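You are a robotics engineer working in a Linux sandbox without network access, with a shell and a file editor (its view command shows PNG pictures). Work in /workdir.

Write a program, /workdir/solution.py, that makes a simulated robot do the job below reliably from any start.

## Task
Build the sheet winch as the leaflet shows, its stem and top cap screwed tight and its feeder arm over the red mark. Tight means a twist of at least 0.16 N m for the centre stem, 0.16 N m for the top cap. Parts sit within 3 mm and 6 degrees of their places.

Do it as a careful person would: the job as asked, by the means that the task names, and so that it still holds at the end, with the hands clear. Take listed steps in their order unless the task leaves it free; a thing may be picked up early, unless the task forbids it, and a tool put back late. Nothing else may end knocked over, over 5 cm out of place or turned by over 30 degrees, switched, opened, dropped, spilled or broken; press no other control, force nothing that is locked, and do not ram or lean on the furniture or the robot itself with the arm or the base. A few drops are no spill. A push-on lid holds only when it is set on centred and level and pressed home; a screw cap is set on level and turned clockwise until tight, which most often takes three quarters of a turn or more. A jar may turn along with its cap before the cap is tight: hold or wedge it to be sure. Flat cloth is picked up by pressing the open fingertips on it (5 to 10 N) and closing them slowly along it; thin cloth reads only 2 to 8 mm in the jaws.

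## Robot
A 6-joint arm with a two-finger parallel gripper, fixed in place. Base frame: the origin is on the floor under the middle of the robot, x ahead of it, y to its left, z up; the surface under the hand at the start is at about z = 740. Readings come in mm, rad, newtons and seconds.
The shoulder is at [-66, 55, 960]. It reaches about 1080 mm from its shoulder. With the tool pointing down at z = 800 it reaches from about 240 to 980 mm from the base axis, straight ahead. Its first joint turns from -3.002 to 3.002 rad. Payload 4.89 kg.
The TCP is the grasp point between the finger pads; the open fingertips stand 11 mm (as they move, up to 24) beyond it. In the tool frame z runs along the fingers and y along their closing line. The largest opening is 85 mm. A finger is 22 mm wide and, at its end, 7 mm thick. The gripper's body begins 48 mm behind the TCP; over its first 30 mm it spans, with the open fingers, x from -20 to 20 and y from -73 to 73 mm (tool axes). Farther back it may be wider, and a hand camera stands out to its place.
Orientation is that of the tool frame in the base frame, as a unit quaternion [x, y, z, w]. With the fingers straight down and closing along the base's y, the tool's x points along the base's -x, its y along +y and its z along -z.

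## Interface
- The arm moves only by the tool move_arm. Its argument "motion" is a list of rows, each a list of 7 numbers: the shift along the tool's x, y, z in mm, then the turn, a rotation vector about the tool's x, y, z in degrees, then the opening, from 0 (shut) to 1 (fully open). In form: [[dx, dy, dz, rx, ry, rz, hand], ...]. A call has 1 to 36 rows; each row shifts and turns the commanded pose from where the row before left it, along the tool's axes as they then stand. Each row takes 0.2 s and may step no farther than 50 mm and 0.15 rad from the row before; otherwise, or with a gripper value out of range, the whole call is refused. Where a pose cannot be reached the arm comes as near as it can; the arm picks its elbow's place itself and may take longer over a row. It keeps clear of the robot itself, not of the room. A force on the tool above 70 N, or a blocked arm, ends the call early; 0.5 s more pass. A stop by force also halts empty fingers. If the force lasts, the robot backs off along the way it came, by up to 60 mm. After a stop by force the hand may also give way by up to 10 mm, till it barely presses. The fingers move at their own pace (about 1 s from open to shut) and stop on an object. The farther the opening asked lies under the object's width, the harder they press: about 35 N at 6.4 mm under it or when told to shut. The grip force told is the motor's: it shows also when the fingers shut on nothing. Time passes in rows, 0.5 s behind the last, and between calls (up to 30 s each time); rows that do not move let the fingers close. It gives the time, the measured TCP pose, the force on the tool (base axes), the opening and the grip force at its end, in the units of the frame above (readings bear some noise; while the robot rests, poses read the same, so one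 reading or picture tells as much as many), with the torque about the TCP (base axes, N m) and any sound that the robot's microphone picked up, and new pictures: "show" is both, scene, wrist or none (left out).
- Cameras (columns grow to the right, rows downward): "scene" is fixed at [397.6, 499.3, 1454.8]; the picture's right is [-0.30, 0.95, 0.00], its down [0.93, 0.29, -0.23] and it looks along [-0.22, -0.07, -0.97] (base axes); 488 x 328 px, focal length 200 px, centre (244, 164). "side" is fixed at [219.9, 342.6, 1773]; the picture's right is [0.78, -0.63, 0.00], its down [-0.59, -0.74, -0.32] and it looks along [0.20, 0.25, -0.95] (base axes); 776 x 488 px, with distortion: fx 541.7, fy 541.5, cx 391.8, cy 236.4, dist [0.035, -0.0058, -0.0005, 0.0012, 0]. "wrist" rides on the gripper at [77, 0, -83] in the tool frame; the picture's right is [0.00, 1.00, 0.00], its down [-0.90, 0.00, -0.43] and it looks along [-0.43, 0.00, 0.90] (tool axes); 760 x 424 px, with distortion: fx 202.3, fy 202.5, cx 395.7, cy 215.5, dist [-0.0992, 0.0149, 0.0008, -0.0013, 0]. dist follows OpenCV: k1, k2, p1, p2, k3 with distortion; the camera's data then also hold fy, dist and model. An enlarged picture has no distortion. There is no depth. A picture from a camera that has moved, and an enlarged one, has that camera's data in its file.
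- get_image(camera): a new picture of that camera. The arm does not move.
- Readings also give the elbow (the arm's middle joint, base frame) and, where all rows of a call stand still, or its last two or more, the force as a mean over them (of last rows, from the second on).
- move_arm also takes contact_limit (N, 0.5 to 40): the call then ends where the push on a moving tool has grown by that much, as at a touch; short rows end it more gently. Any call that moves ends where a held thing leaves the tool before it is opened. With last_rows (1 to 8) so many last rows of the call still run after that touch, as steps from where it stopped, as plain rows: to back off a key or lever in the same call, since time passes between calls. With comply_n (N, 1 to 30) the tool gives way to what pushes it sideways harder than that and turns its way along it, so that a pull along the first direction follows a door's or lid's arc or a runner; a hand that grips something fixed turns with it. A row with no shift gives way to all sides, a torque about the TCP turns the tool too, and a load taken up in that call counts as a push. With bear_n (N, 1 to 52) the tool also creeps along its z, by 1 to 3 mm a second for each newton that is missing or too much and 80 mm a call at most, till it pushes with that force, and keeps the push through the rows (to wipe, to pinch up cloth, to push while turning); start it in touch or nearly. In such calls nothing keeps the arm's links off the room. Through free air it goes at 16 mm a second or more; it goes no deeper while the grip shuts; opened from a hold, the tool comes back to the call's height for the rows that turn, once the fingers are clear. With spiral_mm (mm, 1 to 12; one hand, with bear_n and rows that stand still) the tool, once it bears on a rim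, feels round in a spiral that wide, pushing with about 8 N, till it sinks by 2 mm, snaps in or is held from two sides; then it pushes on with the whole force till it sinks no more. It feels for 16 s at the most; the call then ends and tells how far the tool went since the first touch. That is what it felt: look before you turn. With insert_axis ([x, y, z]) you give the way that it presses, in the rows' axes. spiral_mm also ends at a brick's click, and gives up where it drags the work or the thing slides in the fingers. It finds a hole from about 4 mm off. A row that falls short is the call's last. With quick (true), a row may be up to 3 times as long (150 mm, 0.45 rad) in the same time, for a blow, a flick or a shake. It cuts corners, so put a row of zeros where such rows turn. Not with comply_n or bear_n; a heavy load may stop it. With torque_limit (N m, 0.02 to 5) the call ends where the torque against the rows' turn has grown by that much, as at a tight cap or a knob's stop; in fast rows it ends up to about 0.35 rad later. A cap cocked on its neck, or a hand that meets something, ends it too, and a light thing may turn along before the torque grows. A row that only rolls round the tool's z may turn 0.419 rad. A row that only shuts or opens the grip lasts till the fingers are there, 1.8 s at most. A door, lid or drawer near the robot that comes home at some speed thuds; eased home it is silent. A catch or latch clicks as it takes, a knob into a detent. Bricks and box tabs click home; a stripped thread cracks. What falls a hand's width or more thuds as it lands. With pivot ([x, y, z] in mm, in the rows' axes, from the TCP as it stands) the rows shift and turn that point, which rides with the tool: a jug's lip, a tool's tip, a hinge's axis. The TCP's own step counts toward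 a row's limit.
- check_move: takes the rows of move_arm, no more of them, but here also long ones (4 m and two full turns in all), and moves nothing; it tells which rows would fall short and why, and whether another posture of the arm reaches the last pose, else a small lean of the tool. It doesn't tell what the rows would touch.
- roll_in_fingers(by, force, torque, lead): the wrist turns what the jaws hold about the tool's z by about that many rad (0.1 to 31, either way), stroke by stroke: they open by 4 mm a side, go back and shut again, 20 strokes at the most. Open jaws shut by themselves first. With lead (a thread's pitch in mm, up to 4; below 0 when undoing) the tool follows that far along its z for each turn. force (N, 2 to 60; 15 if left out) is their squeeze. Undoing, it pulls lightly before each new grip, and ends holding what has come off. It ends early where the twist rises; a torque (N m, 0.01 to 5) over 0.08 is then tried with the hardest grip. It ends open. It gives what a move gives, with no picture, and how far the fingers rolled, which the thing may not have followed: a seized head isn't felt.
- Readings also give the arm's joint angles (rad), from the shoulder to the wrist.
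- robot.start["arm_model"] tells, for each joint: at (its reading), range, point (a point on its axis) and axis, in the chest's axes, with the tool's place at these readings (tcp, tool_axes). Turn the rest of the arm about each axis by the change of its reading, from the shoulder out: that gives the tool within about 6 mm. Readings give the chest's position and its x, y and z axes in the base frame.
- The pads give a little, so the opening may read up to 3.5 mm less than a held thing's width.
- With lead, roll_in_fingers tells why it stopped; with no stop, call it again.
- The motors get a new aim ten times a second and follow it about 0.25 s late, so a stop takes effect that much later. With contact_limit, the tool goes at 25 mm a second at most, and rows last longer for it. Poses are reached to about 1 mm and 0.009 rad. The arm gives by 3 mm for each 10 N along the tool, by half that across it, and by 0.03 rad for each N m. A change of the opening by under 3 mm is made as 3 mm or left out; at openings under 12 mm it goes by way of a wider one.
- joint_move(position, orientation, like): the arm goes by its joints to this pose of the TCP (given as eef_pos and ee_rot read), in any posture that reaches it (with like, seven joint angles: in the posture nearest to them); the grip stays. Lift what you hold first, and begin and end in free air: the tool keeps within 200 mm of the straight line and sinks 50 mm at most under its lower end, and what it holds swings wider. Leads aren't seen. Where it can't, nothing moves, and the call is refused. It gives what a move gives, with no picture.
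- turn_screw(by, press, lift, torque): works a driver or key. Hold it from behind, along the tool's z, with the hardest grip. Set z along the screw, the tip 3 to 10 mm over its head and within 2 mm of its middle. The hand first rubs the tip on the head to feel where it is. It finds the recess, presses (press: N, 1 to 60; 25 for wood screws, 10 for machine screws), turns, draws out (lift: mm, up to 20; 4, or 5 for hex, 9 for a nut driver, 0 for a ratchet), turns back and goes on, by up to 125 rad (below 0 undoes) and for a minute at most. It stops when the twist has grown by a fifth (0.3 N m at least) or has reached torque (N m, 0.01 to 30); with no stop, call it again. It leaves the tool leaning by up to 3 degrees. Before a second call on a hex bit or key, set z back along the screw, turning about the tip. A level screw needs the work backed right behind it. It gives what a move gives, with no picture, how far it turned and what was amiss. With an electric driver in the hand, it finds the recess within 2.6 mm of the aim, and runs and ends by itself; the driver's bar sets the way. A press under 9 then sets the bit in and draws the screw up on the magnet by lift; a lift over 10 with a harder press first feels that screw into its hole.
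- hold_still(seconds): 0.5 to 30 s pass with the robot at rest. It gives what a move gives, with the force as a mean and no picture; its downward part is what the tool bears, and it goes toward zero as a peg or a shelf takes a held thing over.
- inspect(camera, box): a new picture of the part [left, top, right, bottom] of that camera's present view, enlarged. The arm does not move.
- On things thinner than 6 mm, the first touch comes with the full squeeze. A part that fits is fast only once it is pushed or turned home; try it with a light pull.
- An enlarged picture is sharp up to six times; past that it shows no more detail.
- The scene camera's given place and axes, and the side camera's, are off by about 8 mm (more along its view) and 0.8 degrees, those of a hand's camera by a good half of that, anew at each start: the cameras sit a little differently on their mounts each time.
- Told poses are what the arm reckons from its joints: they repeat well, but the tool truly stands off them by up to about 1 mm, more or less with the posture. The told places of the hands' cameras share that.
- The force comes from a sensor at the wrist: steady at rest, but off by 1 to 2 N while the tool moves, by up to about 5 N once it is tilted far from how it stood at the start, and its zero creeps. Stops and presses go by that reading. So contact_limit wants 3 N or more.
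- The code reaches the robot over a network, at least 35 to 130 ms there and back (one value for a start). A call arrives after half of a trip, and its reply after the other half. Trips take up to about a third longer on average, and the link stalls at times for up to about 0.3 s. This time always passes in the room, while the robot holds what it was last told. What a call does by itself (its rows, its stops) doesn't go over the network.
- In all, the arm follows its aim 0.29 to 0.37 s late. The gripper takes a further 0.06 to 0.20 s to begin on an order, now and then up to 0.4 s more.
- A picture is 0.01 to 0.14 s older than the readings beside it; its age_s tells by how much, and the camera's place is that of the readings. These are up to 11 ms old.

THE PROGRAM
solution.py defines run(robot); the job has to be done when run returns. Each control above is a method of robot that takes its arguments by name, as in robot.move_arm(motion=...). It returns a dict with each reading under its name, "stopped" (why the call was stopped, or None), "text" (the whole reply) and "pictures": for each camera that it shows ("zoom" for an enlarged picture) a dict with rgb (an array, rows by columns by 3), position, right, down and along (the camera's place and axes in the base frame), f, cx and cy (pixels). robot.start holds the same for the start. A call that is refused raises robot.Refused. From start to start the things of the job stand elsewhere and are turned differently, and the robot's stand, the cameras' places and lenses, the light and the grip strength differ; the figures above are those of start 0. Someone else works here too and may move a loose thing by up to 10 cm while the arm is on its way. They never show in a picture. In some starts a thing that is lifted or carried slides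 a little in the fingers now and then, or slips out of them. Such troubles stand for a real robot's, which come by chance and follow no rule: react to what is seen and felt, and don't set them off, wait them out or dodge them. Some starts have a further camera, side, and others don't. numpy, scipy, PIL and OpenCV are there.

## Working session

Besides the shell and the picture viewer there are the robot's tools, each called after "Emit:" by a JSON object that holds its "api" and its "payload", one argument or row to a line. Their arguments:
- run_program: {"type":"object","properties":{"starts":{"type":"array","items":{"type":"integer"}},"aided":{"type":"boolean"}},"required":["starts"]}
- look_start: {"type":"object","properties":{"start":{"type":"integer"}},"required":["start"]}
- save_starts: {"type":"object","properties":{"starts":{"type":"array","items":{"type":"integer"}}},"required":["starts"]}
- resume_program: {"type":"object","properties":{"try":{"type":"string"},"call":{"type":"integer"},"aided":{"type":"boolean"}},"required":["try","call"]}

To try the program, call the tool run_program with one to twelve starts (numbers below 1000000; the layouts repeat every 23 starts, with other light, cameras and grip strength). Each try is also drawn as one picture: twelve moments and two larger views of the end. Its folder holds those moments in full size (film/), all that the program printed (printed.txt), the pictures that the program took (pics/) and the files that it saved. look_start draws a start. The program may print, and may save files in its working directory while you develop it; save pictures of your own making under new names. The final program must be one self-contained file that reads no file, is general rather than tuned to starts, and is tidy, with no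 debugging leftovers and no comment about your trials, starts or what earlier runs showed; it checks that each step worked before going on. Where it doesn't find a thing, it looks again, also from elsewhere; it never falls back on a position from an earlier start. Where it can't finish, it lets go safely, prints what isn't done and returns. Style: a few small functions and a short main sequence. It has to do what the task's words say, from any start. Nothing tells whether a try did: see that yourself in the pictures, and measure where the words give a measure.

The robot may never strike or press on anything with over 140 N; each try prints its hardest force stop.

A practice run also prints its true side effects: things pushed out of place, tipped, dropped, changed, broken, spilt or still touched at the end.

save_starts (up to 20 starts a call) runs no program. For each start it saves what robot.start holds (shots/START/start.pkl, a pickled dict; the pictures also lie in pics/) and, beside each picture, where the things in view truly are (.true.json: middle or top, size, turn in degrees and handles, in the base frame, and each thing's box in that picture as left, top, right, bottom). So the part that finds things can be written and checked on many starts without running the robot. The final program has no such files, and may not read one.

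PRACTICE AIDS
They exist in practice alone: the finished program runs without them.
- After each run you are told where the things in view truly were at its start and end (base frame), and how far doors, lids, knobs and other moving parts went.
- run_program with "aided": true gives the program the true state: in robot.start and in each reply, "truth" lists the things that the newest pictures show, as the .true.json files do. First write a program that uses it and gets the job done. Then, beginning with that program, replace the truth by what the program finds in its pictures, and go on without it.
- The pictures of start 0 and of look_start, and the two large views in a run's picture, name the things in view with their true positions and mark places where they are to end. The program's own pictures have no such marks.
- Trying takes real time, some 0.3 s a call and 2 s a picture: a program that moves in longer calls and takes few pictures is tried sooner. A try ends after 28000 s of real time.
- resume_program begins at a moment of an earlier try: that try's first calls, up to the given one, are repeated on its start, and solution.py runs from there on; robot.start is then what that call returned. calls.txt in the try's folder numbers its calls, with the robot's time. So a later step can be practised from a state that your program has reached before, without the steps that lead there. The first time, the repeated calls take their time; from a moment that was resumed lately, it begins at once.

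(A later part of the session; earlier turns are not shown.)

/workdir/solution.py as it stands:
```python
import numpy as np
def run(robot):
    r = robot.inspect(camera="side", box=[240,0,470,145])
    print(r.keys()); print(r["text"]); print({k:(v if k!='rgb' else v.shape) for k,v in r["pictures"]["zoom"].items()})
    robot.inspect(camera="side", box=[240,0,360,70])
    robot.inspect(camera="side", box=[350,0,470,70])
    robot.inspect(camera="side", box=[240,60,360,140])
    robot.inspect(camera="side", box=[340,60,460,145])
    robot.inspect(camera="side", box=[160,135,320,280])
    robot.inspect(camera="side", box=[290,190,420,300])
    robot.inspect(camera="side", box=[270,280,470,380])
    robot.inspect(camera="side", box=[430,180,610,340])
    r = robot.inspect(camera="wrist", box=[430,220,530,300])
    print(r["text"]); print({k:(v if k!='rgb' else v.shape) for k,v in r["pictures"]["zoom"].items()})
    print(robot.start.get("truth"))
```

View /workdir/runs/002_start0/pics/001_zoom.png

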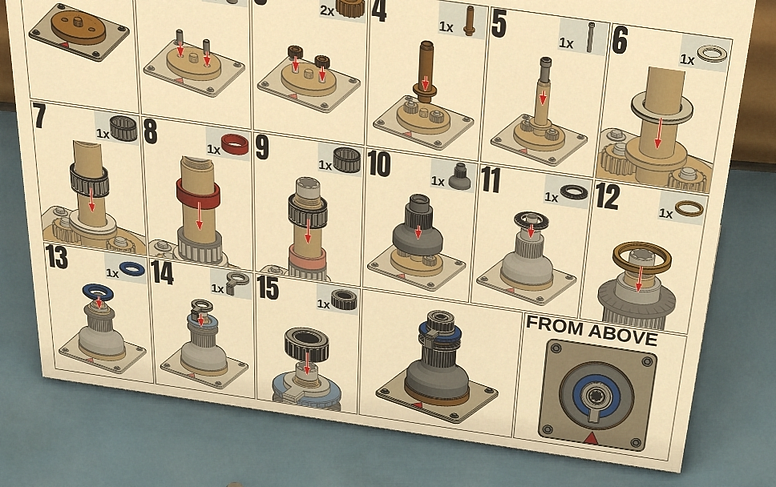

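View /workdir/runs/002_start0/pics/006_zoom.png

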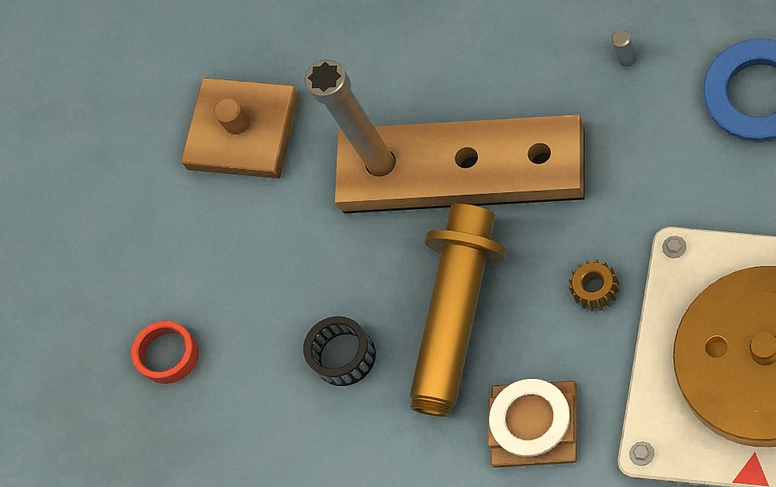

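View /workdir/runs/002_start0/pics/007_zoom.png

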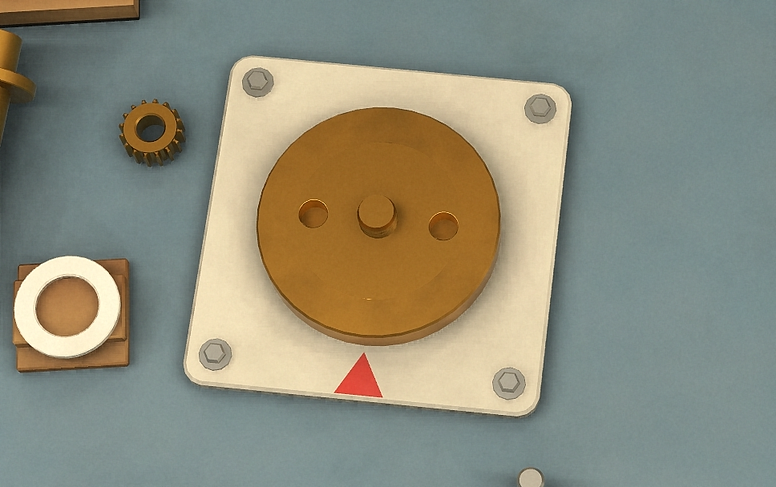

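View /workdir/runs/002_start0/pics/008_zoom.png

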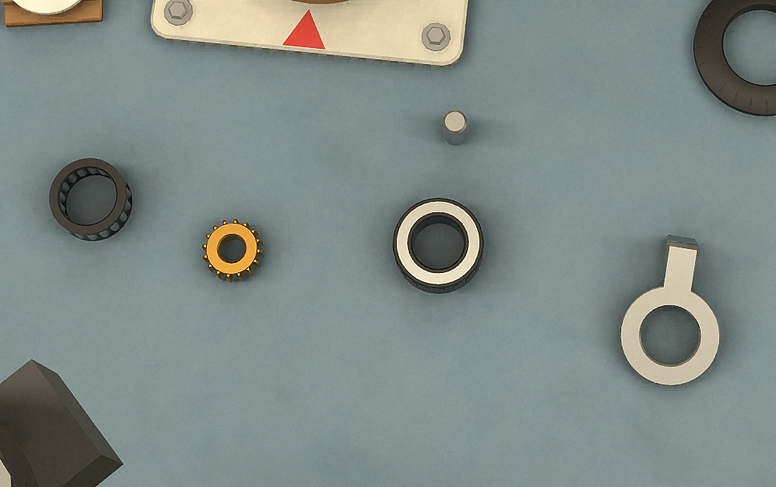

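View /workdir/runs/002_start0/pics/009_zoom.png

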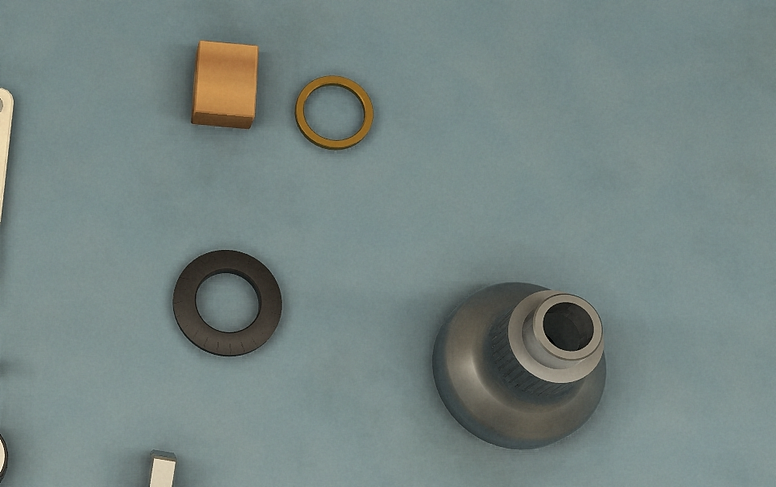

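```bash
cd /workdir; python3 - <<'EOF'
import json, glob, pickle
for i in range(12):
    s=pickle.load(open(f'shots/{i}/start.pkl','rb'))
    print('start',i,s['eef_pos'],s['ee_rot'],s['joint angles'], s['chest position'], s['chest axes'])
    w=s['pictures']['wrist']; print('   ',{k:v for k,v in w.items() if k!='rgb'}['f'], w['rgb'].shape, w.get('dist'), w['cx'], w['cy'], w['position'], w['along'])
    T={}
    for f in glob.glob(f'shots/{i}/pics/*.true.json'):
        for t in json.load(open(f))['things']:
            T[(t['name'],tuple(t['centre']))]=t
    for k in sorted(T):
        t=T[k]; print('   ',t['name'],t['centre'],t['size'],t['yaw'],t['tilt'],t['foot_top_z'], {a:b for a,b in t.items() if a not in ('name','centre','size','yaw','tilt','foot_top_z','box')} or '')
EOF
```

```text
start 0 [114.0, 457.4, 1087.7] [0.0, 1.0, 0.001, 0.0] [1.159, -0.113, 0.0, 1.82, 1.707, 1.571, 1.159] [0.1, 0.1, 960.1] [[1.0, 0.0, 0.0], [0.0, 1.0, 0.0], [0.0, 0.0, 1.0]]
    202.3 (424, 760, 3) [-0.0992  0.0149  0.0008 -0.0013  0.    ] 395.7 215.5 [  37.   457.9 1171. ] [ 4.298e-01  4.000e-04 -9.029e-01]
    bearing spacer [96.0, 905.0, 746.0] [36.0, 36.0, 12.0] 125.0 0 [740.0, 752.0] 
    centre stem [245.0, 812.0, 760.0] [48.0, 48.0, 126.0] 145.0 96 [721.0, 799.0] 
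    drum washer [243.0, 729.0, 756.0] [47.0, 47.0, 4.0] -36.0 0 [754.0, 758.0] 
    feeder arm [379.0, 400.0, 744.0] [48.0, 68.0, 28.0] 132.0 19 [720.0, 768.0] 
    gear pin [352.0, 534.0, 754.0] [12.0, 12.0, 29.0] 144.0 0 [740.0, 769.0] 
    gear pin [430.0, 892.0, 754.0] [12.0, 12.0, 29.0] -103.0 0 [740.0, 769.0] 
    lower jaw [501.0, 470.0, 744.0] [70.0, 70.0, 9.0] -175.0 0 [740.0, 749.0] 
    main shaft [266.0, 921.0, 807.0] [23.0, 22.0, 127.0] -36.0 0 [744.0, 871.0] 
    ribbed drum [615.0, 323.0, 795.0] [104.0, 104.0, 110.0] -33.0 0 [740.0, 850.0] 
    roller bearing [179.0, 837.0, 750.0] [38.0, 38.0, 20.0] -171.0 0 [740.0, 760.0] 
    roller bearing [191.0, 621.0, 750.0] [38.0, 38.0, 20.0] 74.0 0 [740.0, 760.0] 
    stripper ring [644.0, 524.0, 743.0] [52.0, 52.0, 6.0] -140.0 0 [740.0, 746.0] 
    top cap [310.0, 495.0, 749.0] [44.0, 44.0, 19.0] -178.0 0 [740.0, 759.0] 
    upper jaw [481.0, 818.0, 745.0] [70.0, 70.0, 10.0] -38.0 0 [740.0, 750.0] 
    winch gear [230.0, 557.0, 747.0] [29.0, 29.0, 14.0] -134.0 0 [740.0, 754.0] 
    winch gear [322.0, 776.0, 747.0] [29.0, 29.0, 14.0] -45.0 0 [740.0, 754.0] 
start 1 [237.8, 550.1, 1075.2] [0.0, 1.0, 0.0, 0.0] [1.025, 0.178, 0.0, 1.548, 1.728, 1.571, 1.025] [-0.2, -0.2, 960.0] [[1.0, 0.0, 0.0], [0.0, 1.0, 0.0], [0.0, 0.0, 1.0]]
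    202.3 (424, 760, 3) [-0.0992  0.0149  0.0008 -0.0013  0.    ] 395.7 215.5 [ 161.4  551.  1158.9] [ 4.312e-01  2.000e-04 -9.022e-01]
    bearing spacer [198.0, 554.0, 746.0] [36.0, 36.0, 12.0] 49.0 0 [740.0, 752.0] 
    centre stem [353.0, 917.0, 760.0] [48.0, 48.0, 126.0] -37.0 96 [719.0, 801.0] 
    drum washer [341.0, 545.0, 756.0] [47.0, 47.0, 4.0] -37.0 0 [754.0, 758.0] 
    feeder arm [597.0, 560.0, 744.0] [48.0, 68.0, 28.0] 7.0 19 [720.0, 768.0] 
    gear pin [309.0, 605.0, 754.0] [12.0, 12.0, 29.0] -97.0 0 [740.0, 769.0] 
    gear pin [432.0, 598.0, 754.0] [12.0, 12.0, 29.0] 60.0 0 [740.0, 769.0] 
    lower jaw [658.0, 303.0, 744.0] [70.0, 70.0, 9.0] -153.0 0 [740.0, 749.0] 
    main shaft [347.0, 770.0, 807.0] [23.0, 22.0, 127.0] -69.0 0 [744.0, 871.0] 
    ribbed drum [908.0, 442.0, 795.0] [104.0, 104.0, 110.0] -15.0 0 [740.0, 850.0] 
    roller bearing [250.0, 699.0, 750.0] [38.0, 38.0, 20.0] -46.0 0 [740.0, 760.0] 
    roller bearing [265.0, 578.0, 750.0] [38.0, 38.0, 20.0] -56.0 0 [740.0, 760.0] 
    stripper ring [587.0, 210.0, 743.0] [52.0, 52.0, 6.0] 91.0 0 [740.0, 746.0] 
    top cap [431.0, 366.0, 749.0] [44.0, 44.0, 19.0] 49.0 0 [740.0, 759.0] 
    upper jaw [474.0, 283.0, 745.0] [70.0, 70.0, 10.0] -75.0 0 [740.0, 750.0] 
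    winch gear [309.0, 403.0, 747.0] [29.0, 29.0, 14.0] 104.0 0 [740.0, 754.0] 
    winch gear [370.0, 441.0, 747.0] [29.0, 29.0, 14.0] 71.0 0 [740.0, 754.0] 
start 2 [366.6, 442.8, 1088.8] [0.0, 1.0, 0.0, 0.0] [0.714, 0.079, 0.0, 1.628, 1.707, 1.571, 0.714] [0.2, 0.2, 960.1] [[1.0, 0.0, 0.0], [0.0, 1.0, 0.0], [0.0, 0.0, 1.0]]
    202.3 (424, 760, 3) [-0.0992  0.0149  0.0008 -0.0013  0.    ] 395.7 215.5 [ 290.4  443.4 1172.2] [ 4.300e-01 -4.000e-04 -9.028e-01]
    bearing spacer [367.0, 710.0, 746.0] [36.0, 36.0, 12.0] 175.0 0 [740.0, 752.0] 
    centre stem [158.0, 764.0, 760.0] [48.0, 48.0, 126.0] 116.0 96 [728.0, 792.0] 
    drum washer [339.0, 633.0, 756.0] [47.0, 47.0, 4.0] -40.0 0 [754.0, 758.0] 
    feeder arm [522.0, 293.0, 744.0] [48.0, 68.0, 28.0] -149.0 19 [720.0, 768.0] 
    gear pin [411.0, 480.0, 754.0] [12.0, 12.0, 29.0] 51.0 0 [740.0, 769.0] 
    gear pin [430.0, 691.0, 754.0] [12.0, 12.0, 29.0] 13.0 0 [740.0, 769.0] 
    lower jaw [328.0, 450.0, 744.0] [70.0, 70.0, 9.0] 43.0 0 [740.0, 749.0] 
    main shaft [431.0, 853.0, 807.0] [23.0, 22.0, 127.0] -61.0 0 [744.0, 871.0] 
    ribbed drum [861.0, 457.0, 795.0] [104.0, 104.0, 110.0] 23.0 0 [740.0, 850.0] 
    roller bearing [284.0, 528.0, 750.0] [38.0, 38.0, 20.0] 179.0 0 [740.0, 760.0] 
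    roller bearing [284.0, 812.0, 750.0] [38.0, 38.0, 20.0] 27.0 0 [740.0, 760.0] 
    stripper ring [572.0, 437.0, 743.0] [52.0, 52.0, 6.0] -106.0 0 [740.0, 746.0] 
    top cap [778.0, 287.0, 749.0] [44.0, 44.0, 19.0] 71.0 0 [740.0, 759.0] 
    upper jaw [632.0, 601.0, 745.0] [70.0, 70.0, 10.0] -83.0 0 [740.0, 750.0] 
    winch gear [237.0, 603.0, 747.0] [29.0, 29.0, 14.0] -34.0 0 [740.0, 754.0] 
    winch gear [449.0, 362.0, 747.0] [29.0, 29.0, 14.0] 73.0 0 [740.0, 754.0] 
start 3 [440.8, 296.2, 1093.3] [0.0, 1.0, 0.001, 0.0] [0.379, -0.061, 0.0, 1.756, 1.696, 1.569, 0.379] [0.1, 0.0, 959.8] [[1.0, 0.0, 0.0], [0.0, 1.0, 0.0], [0.0, 0.0, 1.0]]
    202.3 (424, 760, 3) [-0.0992  0.0149  0.0008 -0.0013  0.    ] 395.7 215.5 [ 364.   295.5 1177. ] [ 4.311e-01  6.000e-04 -9.023e-01]
    bearing spacer [485.0, 557.0, 746.0] [36.0, 36.0, 12.0] -28.0 0 [740.0, 752.0] 
    centre stem [69.0, 860.0, 760.0] [48.0, 48.0, 126.0] -65.0 96 [727.0, 792.0] 
    drum washer [174.0, 575.0, 756.0] [47.0, 47.0, 4.0] -70.0 0 [754.0, 758.0] 
    feeder arm [251.0, 516.0, 748.0] [48.0, 68.0, 28.0] -120.0 12 [727.0, 769.0] 
    gear pin [287.0, 794.0, 754.0] [12.0, 12.0, 29.0] -76.0 0 [740.0, 769.0] 
    gear pin [518.0, 464.0, 754.0] [12.0, 12.0, 29.0] -133.0 0 [740.0, 769.0] 
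    lower jaw [583.0, 207.0, 744.0] [70.0, 70.0, 9.0] 100.0 0 [740.0, 749.0] 
    main shaft [192.0, 696.0, 807.0] [23.0, 22.0, 127.0] -50.0 0 [744.0, 871.0] 
    ribbed drum [719.0, 317.0, 795.0] [104.0, 104.0, 110.0] -140.0 0 [740.0, 850.0] 
    roller bearing [6.0, 624.0, 750.0] [38.0, 38.0, 20.0] 127.0 0 [740.0, 760.0] 
    roller bearing [95.0, 549.0, 750.0] [38.0, 38.0, 20.0] 62.0 0 [740.0, 760.0] 
    stripper ring [570.0, 58.0, 743.0] [52.0, 52.0, 6.0] -148.0 0 [740.0, 746.0] 
    top cap [361.0, 672.0, 749.0] [44.0, 44.0, 19.0] -33.0 0 [740.0, 759.0] 
    upper jaw [498.0, 322.0, 745.0] [70.0, 70.0, 10.0] 76.0 0 [740.0, 750.0] 
    winch gear [177.0, 485.0, 747.0] [29.0, 29.0, 14.0] 35.0 0 [740.0, 754.0] 
    winch gear [259.0, 939.0, 747.0] [29.0, 29.0, 14.0] -18.0 0 [740.0, 754.0] 
start 4 [410.6, 329.5, 1044.7] [0.0, 1.0, 0.001, -0.001] [0.471, -0.04, 0.0, 1.864, 1.822, 1.569, 0.471] [-0.0, 0.1, 959.8] [[1.0, 0.0002, 0.0], [-0.0002, 1.0, 0.0], [0.0, 0.0, 1.0]]
    202.3 (424, 760, 3) [-0.0992  0.0149  0.0008 -0.0013  0.    ] 395.7 215.5 [ 334.4  329.1 1128.4] [ 4.300e-01  4.000e-04 -9.028e-01]
    bearing spacer [116.0, 656.0, 746.0] [36.0, 36.0, 12.0] 146.0 0 [740.0, 752.0] 
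    centre stem [123.0, 772.0, 760.0] [48.0, 48.0, 126.0] -91.0 96 [721.0, 799.0] 
    drum washer [238.0, 617.0, 756.0] [47.0, 47.0, 4.0] -10.0 0 [754.0, 758.0] 
    feeder arm [481.0, 342.0, 744.0] [48.0, 68.0, 28.0] -159.0 19 [720.0, 768.0] 
    gear pin [208.0, 747.0, 754.0] [12.0, 12.0, 29.0] 18.0 0 [740.0, 769.0] 
    gear pin [574.0, 576.0, 754.0] [12.0, 12.0, 29.0] -103.0 0 [740.0, 769.0] 
    lower jaw [536.0, 130.0, 744.0] [70.0, 70.0, 9.0] 16.0 0 [740.0, 749.0] 
    main shaft [371.0, 771.0, 807.0] [23.0, 22.0, 127.0] -57.0 0 [744.0, 871.0] 
    ribbed drum [723.0, 283.0, 795.0] [104.0, 104.0, 110.0] 50.0 0 [740.0, 850.0] 
    roller bearing [158.0, 478.0, 750.0] [38.0, 38.0, 20.0] -115.0 0 [740.0, 760.0] 
    roller bearing [511.0, 643.0, 750.0] [38.0, 38.0, 20.0] -26.0 0 [740.0, 760.0] 
    stripper ring [676.0, 118.0, 743.0] [52.0, 52.0, 6.0] -121.0 0 [740.0, 746.0] 
    top cap [743.0, 412.0, 749.0] [44.0, 44.0, 19.0] -171.0 0 [740.0, 759.0] 
    upper jaw [260.0, 407.0, 745.0] [70.0, 70.0, 10.0] -45.0 0 [740.0, 750.0] 
    winch gear [322.0, 631.0, 747.0] [29.0, 29.0, 14.0] -28.0 0 [740.0, 754.0] 
    winch gear [571.0, 379.0, 747.0] [29.0, 29.0, 14.0] 121.0 0 [740.0, 754.0] 
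start 5 [355.4, 489.5, 1057.8] [0.0, 1.0, 0.0, 0.0] [0.791, 0.171, 0.0, 1.604, 1.773, 1.571, 0.792] [-0.0, 0.0, 960.1] [[1.0, 0.0, 0.0], [0.0, 1.0, 0.0], [0.0, 0.0, 1.0]]
    202.3 (424, 760, 3) [-0.0992  0.0149  0.0008 -0.0013  0.    ] 395.7 215.5 [ 277.9  490.2 1141.4] [ 0.4307 -0.0013 -0.9025]
    bearing spacer [110.0, 664.0, 746.0] [36.0, 36.0, 12.0] 155.0 0 [740.0, 752.0] 
    centre stem [13.0, 953.0, 760.0] [48.0, 48.0, 126.0] -130.0 96 [722.0, 798.0] 
    drum washer [232.0, 703.0, 756.0] [47.0, 47.0, 4.0] -42.0 0 [754.0, 758.0] 
    feeder arm [518.0, 389.0, 744.0] [48.0, 68.0, 28.0] -59.0 19 [720.0, 768.0] 
    gear pin [265.0, 777.0, 754.0] [12.0, 12.0, 29.0] -93.0 0 [740.0, 769.0] 
    gear pin [455.0, 597.0, 754.0] [12.0, 12.0, 29.0] -99.0 0 [740.0, 769.0] 
    lower jaw [398.0, 293.0, 744.0] [70.0, 70.0, 9.0] -2.0 0 [740.0, 749.0] 
    main shaft [252.0, 890.0, 807.0] [23.0, 22.0, 127.0] -50.0 0 [744.0, 871.0] 
    ribbed drum [629.0, 455.0, 795.0] [104.0, 104.0, 110.0] 111.0 0 [740.0, 850.0] 
    roller bearing [45.0, 790.0, 750.0] [38.0, 38.0, 20.0] -41.0 0 [740.0, 760.0] 
    roller bearing [81.0, 515.0, 750.0] [38.0, 38.0, 20.0] -52.0 0 [740.0, 760.0] 
    stripper ring [538.0, 233.0, 743.0] [52.0, 52.0, 6.0] -6.0 0 [740.0, 746.0] 
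    top cap [436.0, 689.0, 749.0] [44.0, 44.0, 19.0] -66.0 0 [740.0, 759.0] 
    upper jaw [263.0, 419.0, 745.0] [70.0, 70.0, 10.0] 28.0 0 [740.0, 750.0] 
    winch gear [5.0, 869.0, 747.0] [29.0, 29.0, 14.0] 134.0 0 [740.0, 754.0] 
    winch gear [208.0, 983.0, 747.0] [29.0, 29.0, 14.0] 121.0 0 [740.0, 754.0] 
start 6 [425.2, 459.3, 989.1] [0.0, 1.0, 0.0, 0.0] [0.668, 0.25, 0.0, 1.688, 1.937, 1.571, 0.668] [-0.2, -0.2, 959.9] [[1.0, 0.0002, 0.0], [-0.0002, 1.0, 0.0], [0.0, 0.0, 1.0]]
    202.3 (424, 760, 3) [-0.0992  0.0149  0.0008 -0.0013  0.    ] 395.7 215.5 [ 347.9  459.6 1072.7] [ 4.308e-01  2.000e-04 -9.025e-01]
    bearing spacer [126.0, 565.0, 746.0] [36.0, 36.0, 12.0] 108.0 0 [740.0, 752.0] 
    centre stem [29.0, 904.0, 760.0] [48.0, 48.0, 126.0] 118.0 96 [728.0, 791.0] 
    drum washer [224.0, 581.0, 756.0] [47.0, 47.0, 4.0] -70.0 0 [754.0, 758.0] 
    feeder arm [423.0, 789.0, 744.0] [48.0, 68.0, 28.0] -11.0 19 [720.0, 768.0] 
    gear pin [254.0, 675.0, 754.0] [12.0, 12.0, 29.0] -38.0 0 [740.0, 769.0] 
    gear pin [602.0, 446.0, 754.0] [12.0, 12.0, 29.0] -10.0 0 [740.0, 769.0] 
    lower jaw [521.0, 362.0, 744.0] [70.0, 70.0, 9.0] 162.0 0 [740.0, 749.0] 
    main shaft [244.0, 841.0, 807.0] [23.0, 22.0, 127.0] -51.0 0 [744.0, 871.0] 
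    ribbed drum [809.0, 532.0, 795.0] [104.0, 104.0, 110.0] -72.0 0 [740.0, 850.0] 
    roller bearing [108.0, 758.0, 750.0] [38.0, 38.0, 20.0] 111.0 0 [740.0, 760.0] 
    roller bearing [119.0, 854.0, 750.0] [38.0, 38.0, 20.0] -154.0 0 [740.0, 760.0] 
    stripper ring [704.0, 356.0, 743.0] [52.0, 52.0, 6.0] 99.0 0 [740.0, 746.0] 
    top cap [345.0, 437.0, 749.0] [44.0, 44.0, 19.0] 121.0 0 [740.0, 759.0] 
    upper jaw [543.0, 638.0, 745.0] [70.0, 70.0, 10.0] -92.0 0 [740.0, 750.0] 
    winch gear [285.0, 543.0, 747.0] [29.0, 29.0, 14.0] 25.0 0 [740.0, 754.0] 
    winch gear [461.0, 490.0, 747.0] [29.0, 29.0, 14.0] 132.0 0 [740.0, 754.0] 
start 7 [339.4, 294.3, 1083.2] [0.0, 1.0, 0.0, -0.001] [0.475, -0.251, 0.0, 1.941, 1.688, 1.571, 0.473] [-0.2, 0.1, 960.0] [[1.0, 0.0, 0.0], [0.0, 1.0, 0.0], [0.0, 0.0, 1.0]]
    202.3 (424, 760, 3) [-0.0992  0.0149  0.0008 -0.0013  0.    ] 395.7 215.5 [ 262.   294.2 1167. ] [ 4.295e-01  6.000e-04 -9.030e-01]
    bearing spacer [434.0, 754.0, 746.0] [36.0, 36.0, 12.0] -151.0 0 [740.0, 752.0] 
    centre stem [312.0, 544.0, 760.0] [48.0, 48.0, 126.0] 25.0 96 [728.0, 791.0] 
    drum washer [263.0, 522.0, 756.0] [47.0, 47.0, 4.0] -54.0 0 [754.0, 758.0] 
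    feeder arm [473.0, 234.0, 744.0] [48.0, 68.0, 28.0] 64.0 19 [720.0, 768.0] 
    gear pin [256.0, 400.0, 754.0] [12.0, 12.0, 29.0] -52.0 0 [740.0, 769.0] 
    gear pin [485.0, 656.0, 754.0] [12.0, 12.0, 29.0] -155.0 0 [740.0, 769.0] 
    lower jaw [582.0, 138.0, 744.0] [70.0, 70.0, 9.0] 6.0 0 [740.0, 749.0] 
    main shaft [355.0, 720.0, 807.0] [23.0, 22.0, 127.0] -44.0 0 [744.0, 871.0] 
    ribbed drum [836.0, 328.0, 795.0] [104.0, 104.0, 110.0] -116.0 0 [740.0, 850.0] 
    roller bearing [111.0, 740.0, 750.0] [38.0, 38.0, 20.0] -55.0 0 [740.0, 760.0] 
    roller bearing [358.0, 907.0, 750.0] [38.0, 38.0, 20.0] -84.0 0 [740.0, 760.0] 
    stripper ring [545.0, 299.0, 743.0] [52.0, 52.0, 6.0] -55.0 0 [740.0, 746.0] 
    top cap [608.0, 474.0, 749.0] [44.0, 44.0, 19.0] -88.0 0 [740.0, 759.0] 
    upper jaw [369.0, 340.0, 745.0] [70.0, 70.0, 10.0] 6.0 0 [740.0, 750.0] 
    winch gear [142.0, 438.0, 747.0] [29.0, 29.0, 14.0] 59.0 0 [740.0, 754.0] 
    winch gear [307.0, 443.0, 747.0] [29.0, 29.0, 14.0] -44.0 0 [740.0, 754.0] 
start 8 [295.0, 371.0, 1046.5] [-0.001, 1.0, 0.0, 0.0] [0.696, -0.148, 0.0, 1.955, 1.806, 1.571, 0.695] [0.1, 0.0, 960.0] [[1.0, 0.0002, 0.0], [-0.0002, 1.0, 0.0], [0.0, 0.0, 1.0]]
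    202.3 (424, 760, 3) [-0.0992  0.0149  0.0008 -0.0013  0.    ] 395.7 215.5 [ 217.6  371.  1130.2] [ 4.299e-01  7.000e-04 -9.029e-01]
    bearing spacer [208.0, 423.0, 746.0] [36.0, 36.0, 12.0] 128.0 0 [740.0, 752.0] 
    centre stem [499.0, 532.0, 762.0] [48.0, 48.0, 126.0] 77.0 92 [732.0, 793.0] 
    drum washer [332.0, 506.0, 756.0] [47.0, 47.0, 4.0] -49.0 0 [754.0, 758.0] 
    feeder arm [606.0, 57.0, 744.0] [48.0, 68.0, 28.0] -178.0 19 [720.0, 768.0] 
    gear pin [268.0, 606.0, 754.0] [12.0, 12.0, 29.0] 60.0 0 [740.0, 769.0] 
    gear pin [522.0, 604.0, 754.0] [12.0, 12.0, 29.0] -167.0 0 [740.0, 769.0] 
    lower jaw [346.0, 355.0, 744.0] [70.0, 70.0, 9.0] 26.0 0 [740.0, 749.0] 
    main shaft [405.0, 666.0, 807.0] [23.0, 22.0, 127.0] -51.0 0 [744.0, 871.0] 
    ribbed drum [859.0, 264.0, 795.0] [104.0, 104.0, 110.0] 8.0 0 [740.0, 850.0] 
    roller bearing [192.0, 799.0, 750.0] [38.0, 38.0, 20.0] 86.0 0 [740.0, 760.0] 
    roller bearing [443.0, 795.0, 750.0] [38.0, 38.0, 20.0] -74.0 0 [740.0, 760.0] 
    stripper ring [668.0, 243.0, 743.0] [52.0, 52.0, 6.0] 65.0 0 [740.0, 746.0] 
    top cap [575.0, 550.0, 749.0] [44.0, 44.0, 19.0] -158.0 0 [740.0, 759.0] 
    upper jaw [686.0, 434.0, 745.0] [70.0, 70.0, 10.0] 136.0 0 [740.0, 750.0] 
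    winch gear [210.0, 616.0, 747.0] [29.0, 29.0, 14.0] -126.0 0 [740.0, 754.0] 
    winch gear [319.0, 582.0, 747.0] [29.0, 29.0, 14.0] -9.0 0 [740.0, 754.0] 
start 9 [488.5, -68.6, 1014.7] [0.0, 1.0, 0.0, 0.0] [-0.473, -0.14, 0.0, 2.033, 1.894, 1.571, -0.473] [0.0, -0.0, 960.1] [[1.0, 0.0, 0.0], [0.0, 1.0, 0.0], [0.0, 0.0, 1.0]]
    202.3 (424, 760, 3) [-0.0992  0.0149  0.0008 -0.0013  0.    ] 395.7 215.5 [ 411.   -69.  1098.4] [ 4.298e-01 -1.000e-04 -9.030e-01]
    bearing spacer [433.0, 59.0, 746.0] [36.0, 36.0, 12.0] 118.0 0 [740.0, 752.0] 
    centre stem [580.0, 421.0, 760.0] [48.0, 48.0, 126.0] -69.0 96 [721.0, 799.0] 
    drum washer [535.0, 262.0, 756.0] [47.0, 47.0, 4.0] -71.0 0 [754.0, 758.0] 
    feeder arm [649.0, 47.0, 748.0] [48.0, 68.0, 28.0] 97.0 12 [727.0, 769.0] 
    gear pin [672.0, 548.0, 754.0] [12.0, 12.0, 29.0] 113.0 0 [740.0, 769.0] 
    gear pin [741.0, 206.0, 754.0] [12.0, 12.0, 29.0] 7.0 0 [740.0, 769.0] 
    lower jaw [556.0, -87.0, 744.0] [70.0, 70.0, 9.0] 50.0 0 [740.0, 749.0] 
    main shaft [715.0, 367.0, 807.0] [23.0, 22.0, 127.0] -82.0 0 [744.0, 871.0] 
    ribbed drum [818.0, -253.0, 795.0] [104.0, 104.0, 110.0] 115.0 0 [740.0, 850.0] 
    roller bearing [616.0, 330.0, 750.0] [38.0, 38.0, 20.0] -165.0 0 [740.0, 760.0] 
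    roller bearing [750.0, 574.0, 750.0] [38.0, 38.0, 20.0] 54.0 0 [740.0, 760.0] 
    stripper ring [574.0, -233.0, 743.0] [52.0, 52.0, 6.0] -99.0 0 [740.0, 746.0] 
    top cap [459.0, -20.0, 749.0] [44.0, 44.0, 19.0] 52.0 0 [740.0, 759.0] 
    upper jaw [399.0, -283.0, 745.0] [70.0, 70.0, 10.0] -17.0 0 [740.0, 750.0] 
    winch gear [582.0, 496.0, 747.0] [29.0, 29.0, 14.0] -170.0 0 [740.0, 754.0] 
    winch gear [634.0, 401.0, 747.0] [29.0, 29.0, 14.0] -109.0 0 [740.0, 754.0] 
start 10 [581.6, 95.0, 1073.1] [0.0, 1.0, 0.0, 0.0] [-0.075, 0.065, 0.0, 1.682, 1.747, 1.571, -0.077] [-0.1, 0.1, 960.0] [[1.0, 0.0002, 0.0], [-0.0002, 1.0, 0.0], [0.0, 0.0, 1.0]]
    202.3 (424, 760, 3) [-0.0992  0.0149  0.0008 -0.0013  0.    ] 395.7 215.5 [ 505.3   94.5 1157.2] [ 4.287e-01 -5.000e-04 -9.035e-01]
    bearing spacer [309.0, 580.0, 746.0] [36.0, 36.0, 12.0] -8.0 0 [740.0, 752.0] 
    centre stem [230.0, 634.0, 760.0] [48.0, 48.0, 126.0] -96.0 96 [725.0, 794.0] 
    drum washer [295.0, 708.0, 756.0] [47.0, 47.0, 4.0] -39.0 0 [754.0, 758.0] 
    feeder arm [622.0, 630.0, 744.0] [48.0, 68.0, 28.0] -142.0 19 [720.0, 768.0] 
    gear pin [474.0, 782.0, 754.0] [12.0, 12.0, 29.0] -58.0 0 [740.0, 769.0] 
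    gear pin [515.0, 773.0, 754.0] [12.0, 12.0, 29.0] 33.0 0 [740.0, 769.0] 
    lower jaw [750.0, 340.0, 744.0] [70.0, 70.0, 9.0] -132.0 0 [740.0, 749.0] 
    main shaft [330.0, 802.0, 807.0] [23.0, 22.0, 127.0] -49.0 0 [744.0, 871.0] 
    ribbed drum [884.0, 475.0, 795.0] [104.0, 104.0, 110.0] 92.0 0 [740.0, 850.0] 
    roller bearing [94.0, 731.0, 750.0] [38.0, 38.0, 20.0] 31.0 0 [740.0, 760.0] 
    roller bearing [143.0, 856.0, 750.0] [38.0, 38.0, 20.0] 80.0 0 [740.0, 760.0] 
    stripper ring [607.0, 540.0, 743.0] [52.0, 52.0, 6.0] 39.0 0 [740.0, 746.0] 
    top cap [550.0, 376.0, 749.0] [44.0, 44.0, 19.0] -151.0 0 [740.0, 759.0] 
    upper jaw [340.0, 411.0, 745.0] [70.0, 70.0, 10.0] -17.0 0 [740.0, 750.0] 
    winch gear [396.0, 831.0, 747.0] [29.0, 29.0, 14.0] -63.0 0 [740.0, 754.0] 
    winch gear [550.0, 707.0, 747.0] [29.0, 29.0, 14.0] 31.0 0 [740.0, 754.0] 
start 11 [568.1, 221.9, 1022.5] [-0.001, 1.0, 0.0, 0.0] [0.168, 0.15, 0.0, 1.719, 1.869, 1.571, 0.166] [0.0, -0.1, 960.0] [[1.0, 0.0, 0.0], [0.0, 1.0, 0.0], [0.0, 0.0, 1.0]]
    202.3 (424, 760, 3) [-0.0992  0.0149  0.0008 -0.0013  0.    ] 395.7 215.5 [ 490.6  222.  1106.5] [ 0.4308 -0.     -0.9024]
    bearing spacer [292.0, 650.0, 746.0] [36.0, 36.0, 12.0] 80.0 0 [740.0, 752.0] 
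    centre stem [574.0, 636.0, 760.0] [48.0, 48.0, 126.0] -133.0 96 [720.0, 800.0] 
    drum washer [334.0, 541.0, 756.0] [47.0, 47.0, 4.0] -56.0 0 [754.0, 758.0] 
    feeder arm [632.0, 147.0, 744.0] [48.0, 68.0, 28.0] -179.0 19 [720.0, 768.0] 
    gear pin [454.0, 942.0, 754.0] [12.0, 12.0, 29.0] 82.0 0 [740.0, 769.0] 
    gear pin [666.0, 518.0, 754.0] [12.0, 12.0, 29.0] 114.0 0 [740.0, 769.0] 
    lower jaw [637.0, 458.0, 744.0] [70.0, 70.0, 9.0] 134.0 0 [740.0, 749.0] 
    main shaft [398.0, 773.0, 807.0] [23.0, 22.0, 127.0] -46.0 0 [744.0, 871.0] 
    ribbed drum [793.0, 358.0, 795.0] [104.0, 104.0, 110.0] 134.0 0 [740.0, 850.0] 
    roller bearing [182.0, 802.0, 750.0] [38.0, 38.0, 20.0] 38.0 0 [740.0, 760.0] 
    roller bearing [227.0, 575.0, 750.0] [38.0, 38.0, 20.0] 62.0 0 [740.0, 760.0] 
    stripper ring [894.0, 424.0, 743.0] [52.0, 52.0, 6.0] 171.0 0 [740.0, 746.0] 
    top cap [502.0, 277.0, 749.0] [44.0, 44.0, 19.0] -137.0 0 [740.0, 759.0] 
    upper jaw [627.0, 303.0, 745.0] [70.0, 70.0, 10.0] -132.0 0 [740.0, 750.0] 
    winch gear [551.0, 586.0, 747.0] [29.0, 29.0, 14.0] 35.0 0 [740.0, 754.0] 
    winch gear [748.0, 485.0, 747.0] [29.0, 29.0, 14.0] 146.0 0 [740.0, 754.0] 
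```

```bash
cd /workdir; python3 - <<'EOF'
import cv2, numpy as np, glob
for k in range(2):
    ims=[cv2.imread(f'shots/{i}/pics/000_side.png') for i in range(k*6,k*6+6)]
    cv2.imwrite(f'pics/m{k}.png', np.vstack([np.hstack(ims[i*2:i*2+2]) for i in range(3)]))
ims=[cv2.imread(f'shots/{i}/pics/000_wrist.png') for i in (1,2,3,6,7,9)]
cv2.imwrite(f'pics/m2.png', np.vstack([np.hstack(ims[i*2:i*2+2]) for i in range(3)]))
EOF
```

```text
(no output)
```

View /workdir/pics/m0.png

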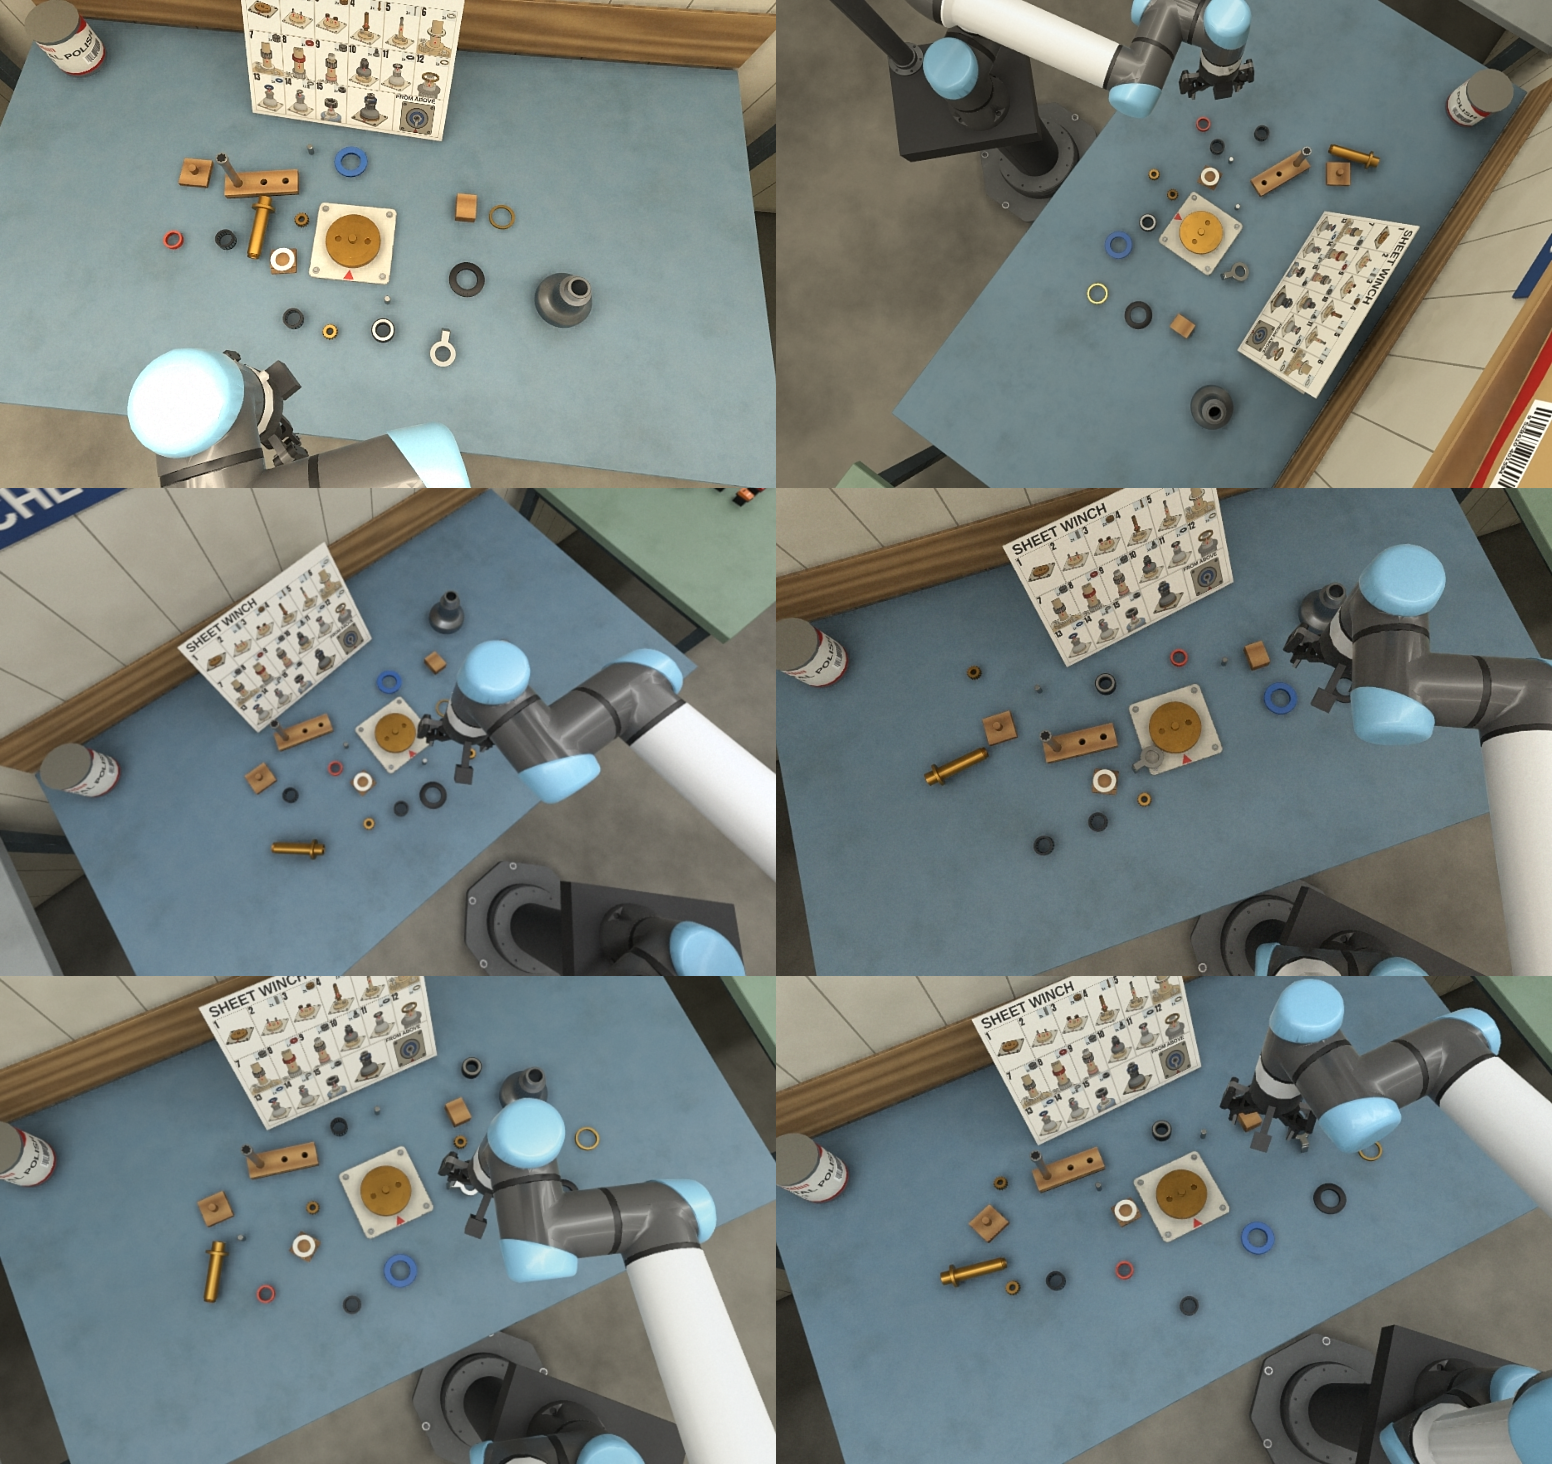

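View /workdir/pics/m2.png

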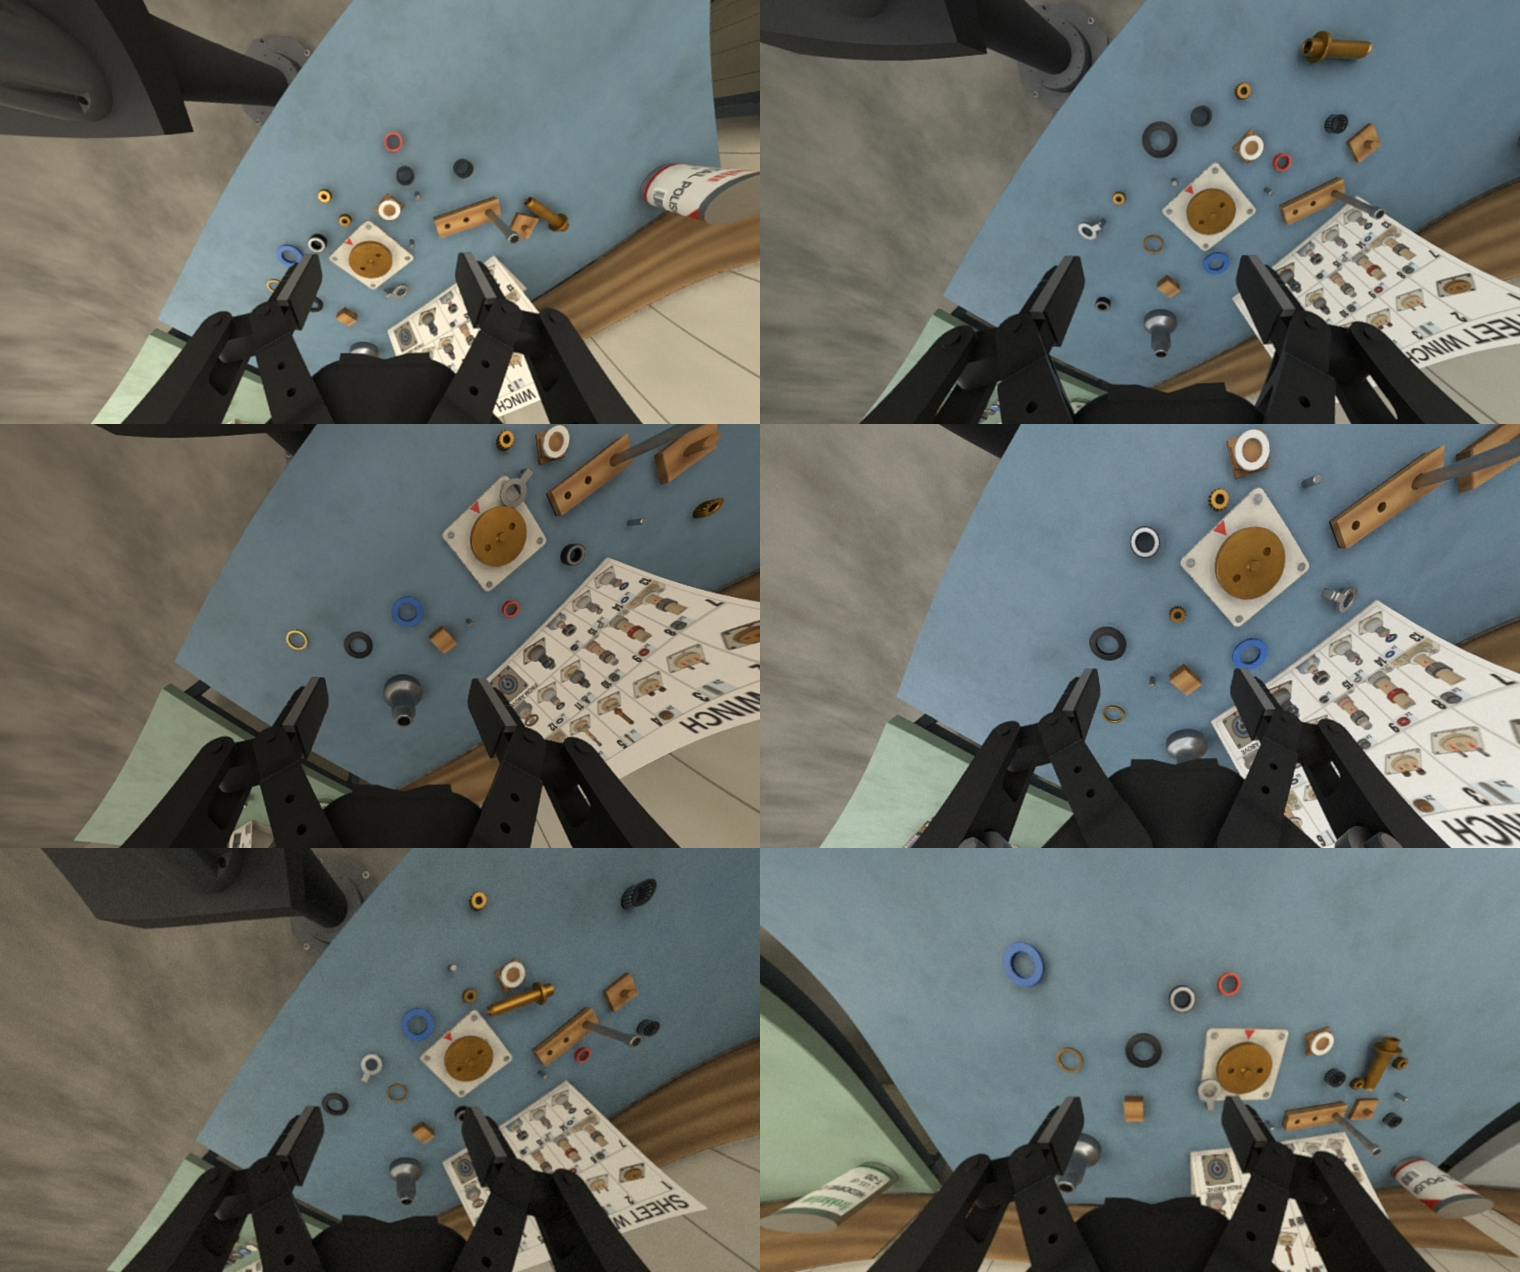

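```bash
mkdir -p /workdir/dev && cd /workdir && cat > dev/lib0.py <<'EOF'
import numpy as np, cv2, pickle
from scipy.spatial.transform import Rotation as Rot
UP=np.array([0,0,1.])
def down(yaw):
    c,s=np.cos(yaw),np.sin(yaw)
    return np.array([[c,s,0],[s,-c,0],[0,0,-1.]])
def rv(v): return Rot.from_rotvec(v).as_matrix()
class Arm:
    def __init__(s,robot):
        s.r=robot; s.hand=1.0; s.take(robot.start)
    def take(s,o):
        s.o=o; s.p=np.array(o['eef_pos'],float); s.R=Rot.from_quat(o['ee_rot']).as_matrix(); return o
    def rows(s,way,step=45,turn=0.14):
        p,R=s.p,s.R; out=[]
        for q,Q in way:
            q=np.array(q,float)
            w=Rot.from_matrix(R.T@Q).as_rotvec()
            n=max(1,int(np.ceil(max(np.linalg.norm(q-p)/step,np.linalg.norm(w)/turn))))
            for i in range(n):
                out.append([*map(float,(R@rv(w*i/n)).T@(q-p)/n),*map(float,np.degrees(w/n)),s.hand])
            p,R=q,Q
        return out
    def go(s,p,R=None,step=45,turn=0.14,**kw):
        R=s.R if R is None else R
        rows=s.rows([(p,R)],step,turn)
        for i in range(0,len(rows),36):
            o=s.take(s.r.move_arm(motion=rows[i:i+36],**kw))
            if o['stopped']: print('STOP',o['stopped']); break
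        return o
    def grip(s,w,n=1):
        s.hand=float(np.clip(w/85,0,1))
        return s.take(s.r.move_arm(motion=[[0,0,0,0,0,0,s.hand]]*n))
    def zoom(s,P,mag=6):
        c=s.p+s.R@np.array([77,0,-83.])
        C=s.R@np.array([[0,1,0],[-.9029,0,-.4298],[-.4298,0,.9029]]).T
        v=C.T@(np.array(P)-c); x,y=v[0]/v[2],v[1]/v[2]; r2=x*x+y*y; k=1-.0992*r2+.0149*r2*r2
        u,w=395.7+202.3*x*k,215.5+202.5*y*k
        a,b=380/mag,212/mag
        u=np.clip(u,a,760-a); w=np.clip(w,b,424-b)
        return s.r.inspect(camera='wrist',box=[int(u-a),int(w-b),int(u+a),int(w+b)])['pictures']['zoom']
EOF
cat > dev/e1.py <<'EOF'
def run(robot):
    a=Arm(robot); T=robot.start['truth']
    base=np.array([378,672,750.])
    log=[]
    def look(P,yaw,z,off=77,mag=4,tag=''):
        R=down(yaw); p=np.array([P[0],P[1],z])-R[:,0]*off
        if z<900:
            a.go([a.p[0],a.p[1],max(a.p[2],905)]); a.go([p[0],p[1],905],R)
        o=a.go(p,R); print(tag,np.round(a.p-p,1),np.round(np.degrees(Rot.from_matrix(R.T@a.R).as_rotvec()),2),o['joint angles'])
        z=a.zoom(P,mag); log.append((tag,a.p,a.R,z))
    for yaw in (np.pi,np.pi/2,0,np.pi,3*np.pi/2):
        look(base,yaw,905,mag=3,tag='base')
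        look(base,yaw,1000,mag=4,tag='base')
    print(a.o['text'])
    for t in T:
        if t['name'] in('main shaft','ribbed drum'): look(t['centre'],np.pi*1.3,920,mag=3,tag=t['name'])
        else: look(t['centre'],np.pi*1.3,905,mag=6 if t['name']!='centre stem' else 3.5,tag=t['name'])
    pickle.dump(log,open('log.pkl','wb'))
EOF
cat dev/lib0.py dev/e1.py > solution.py
```

```text
(no output)
```

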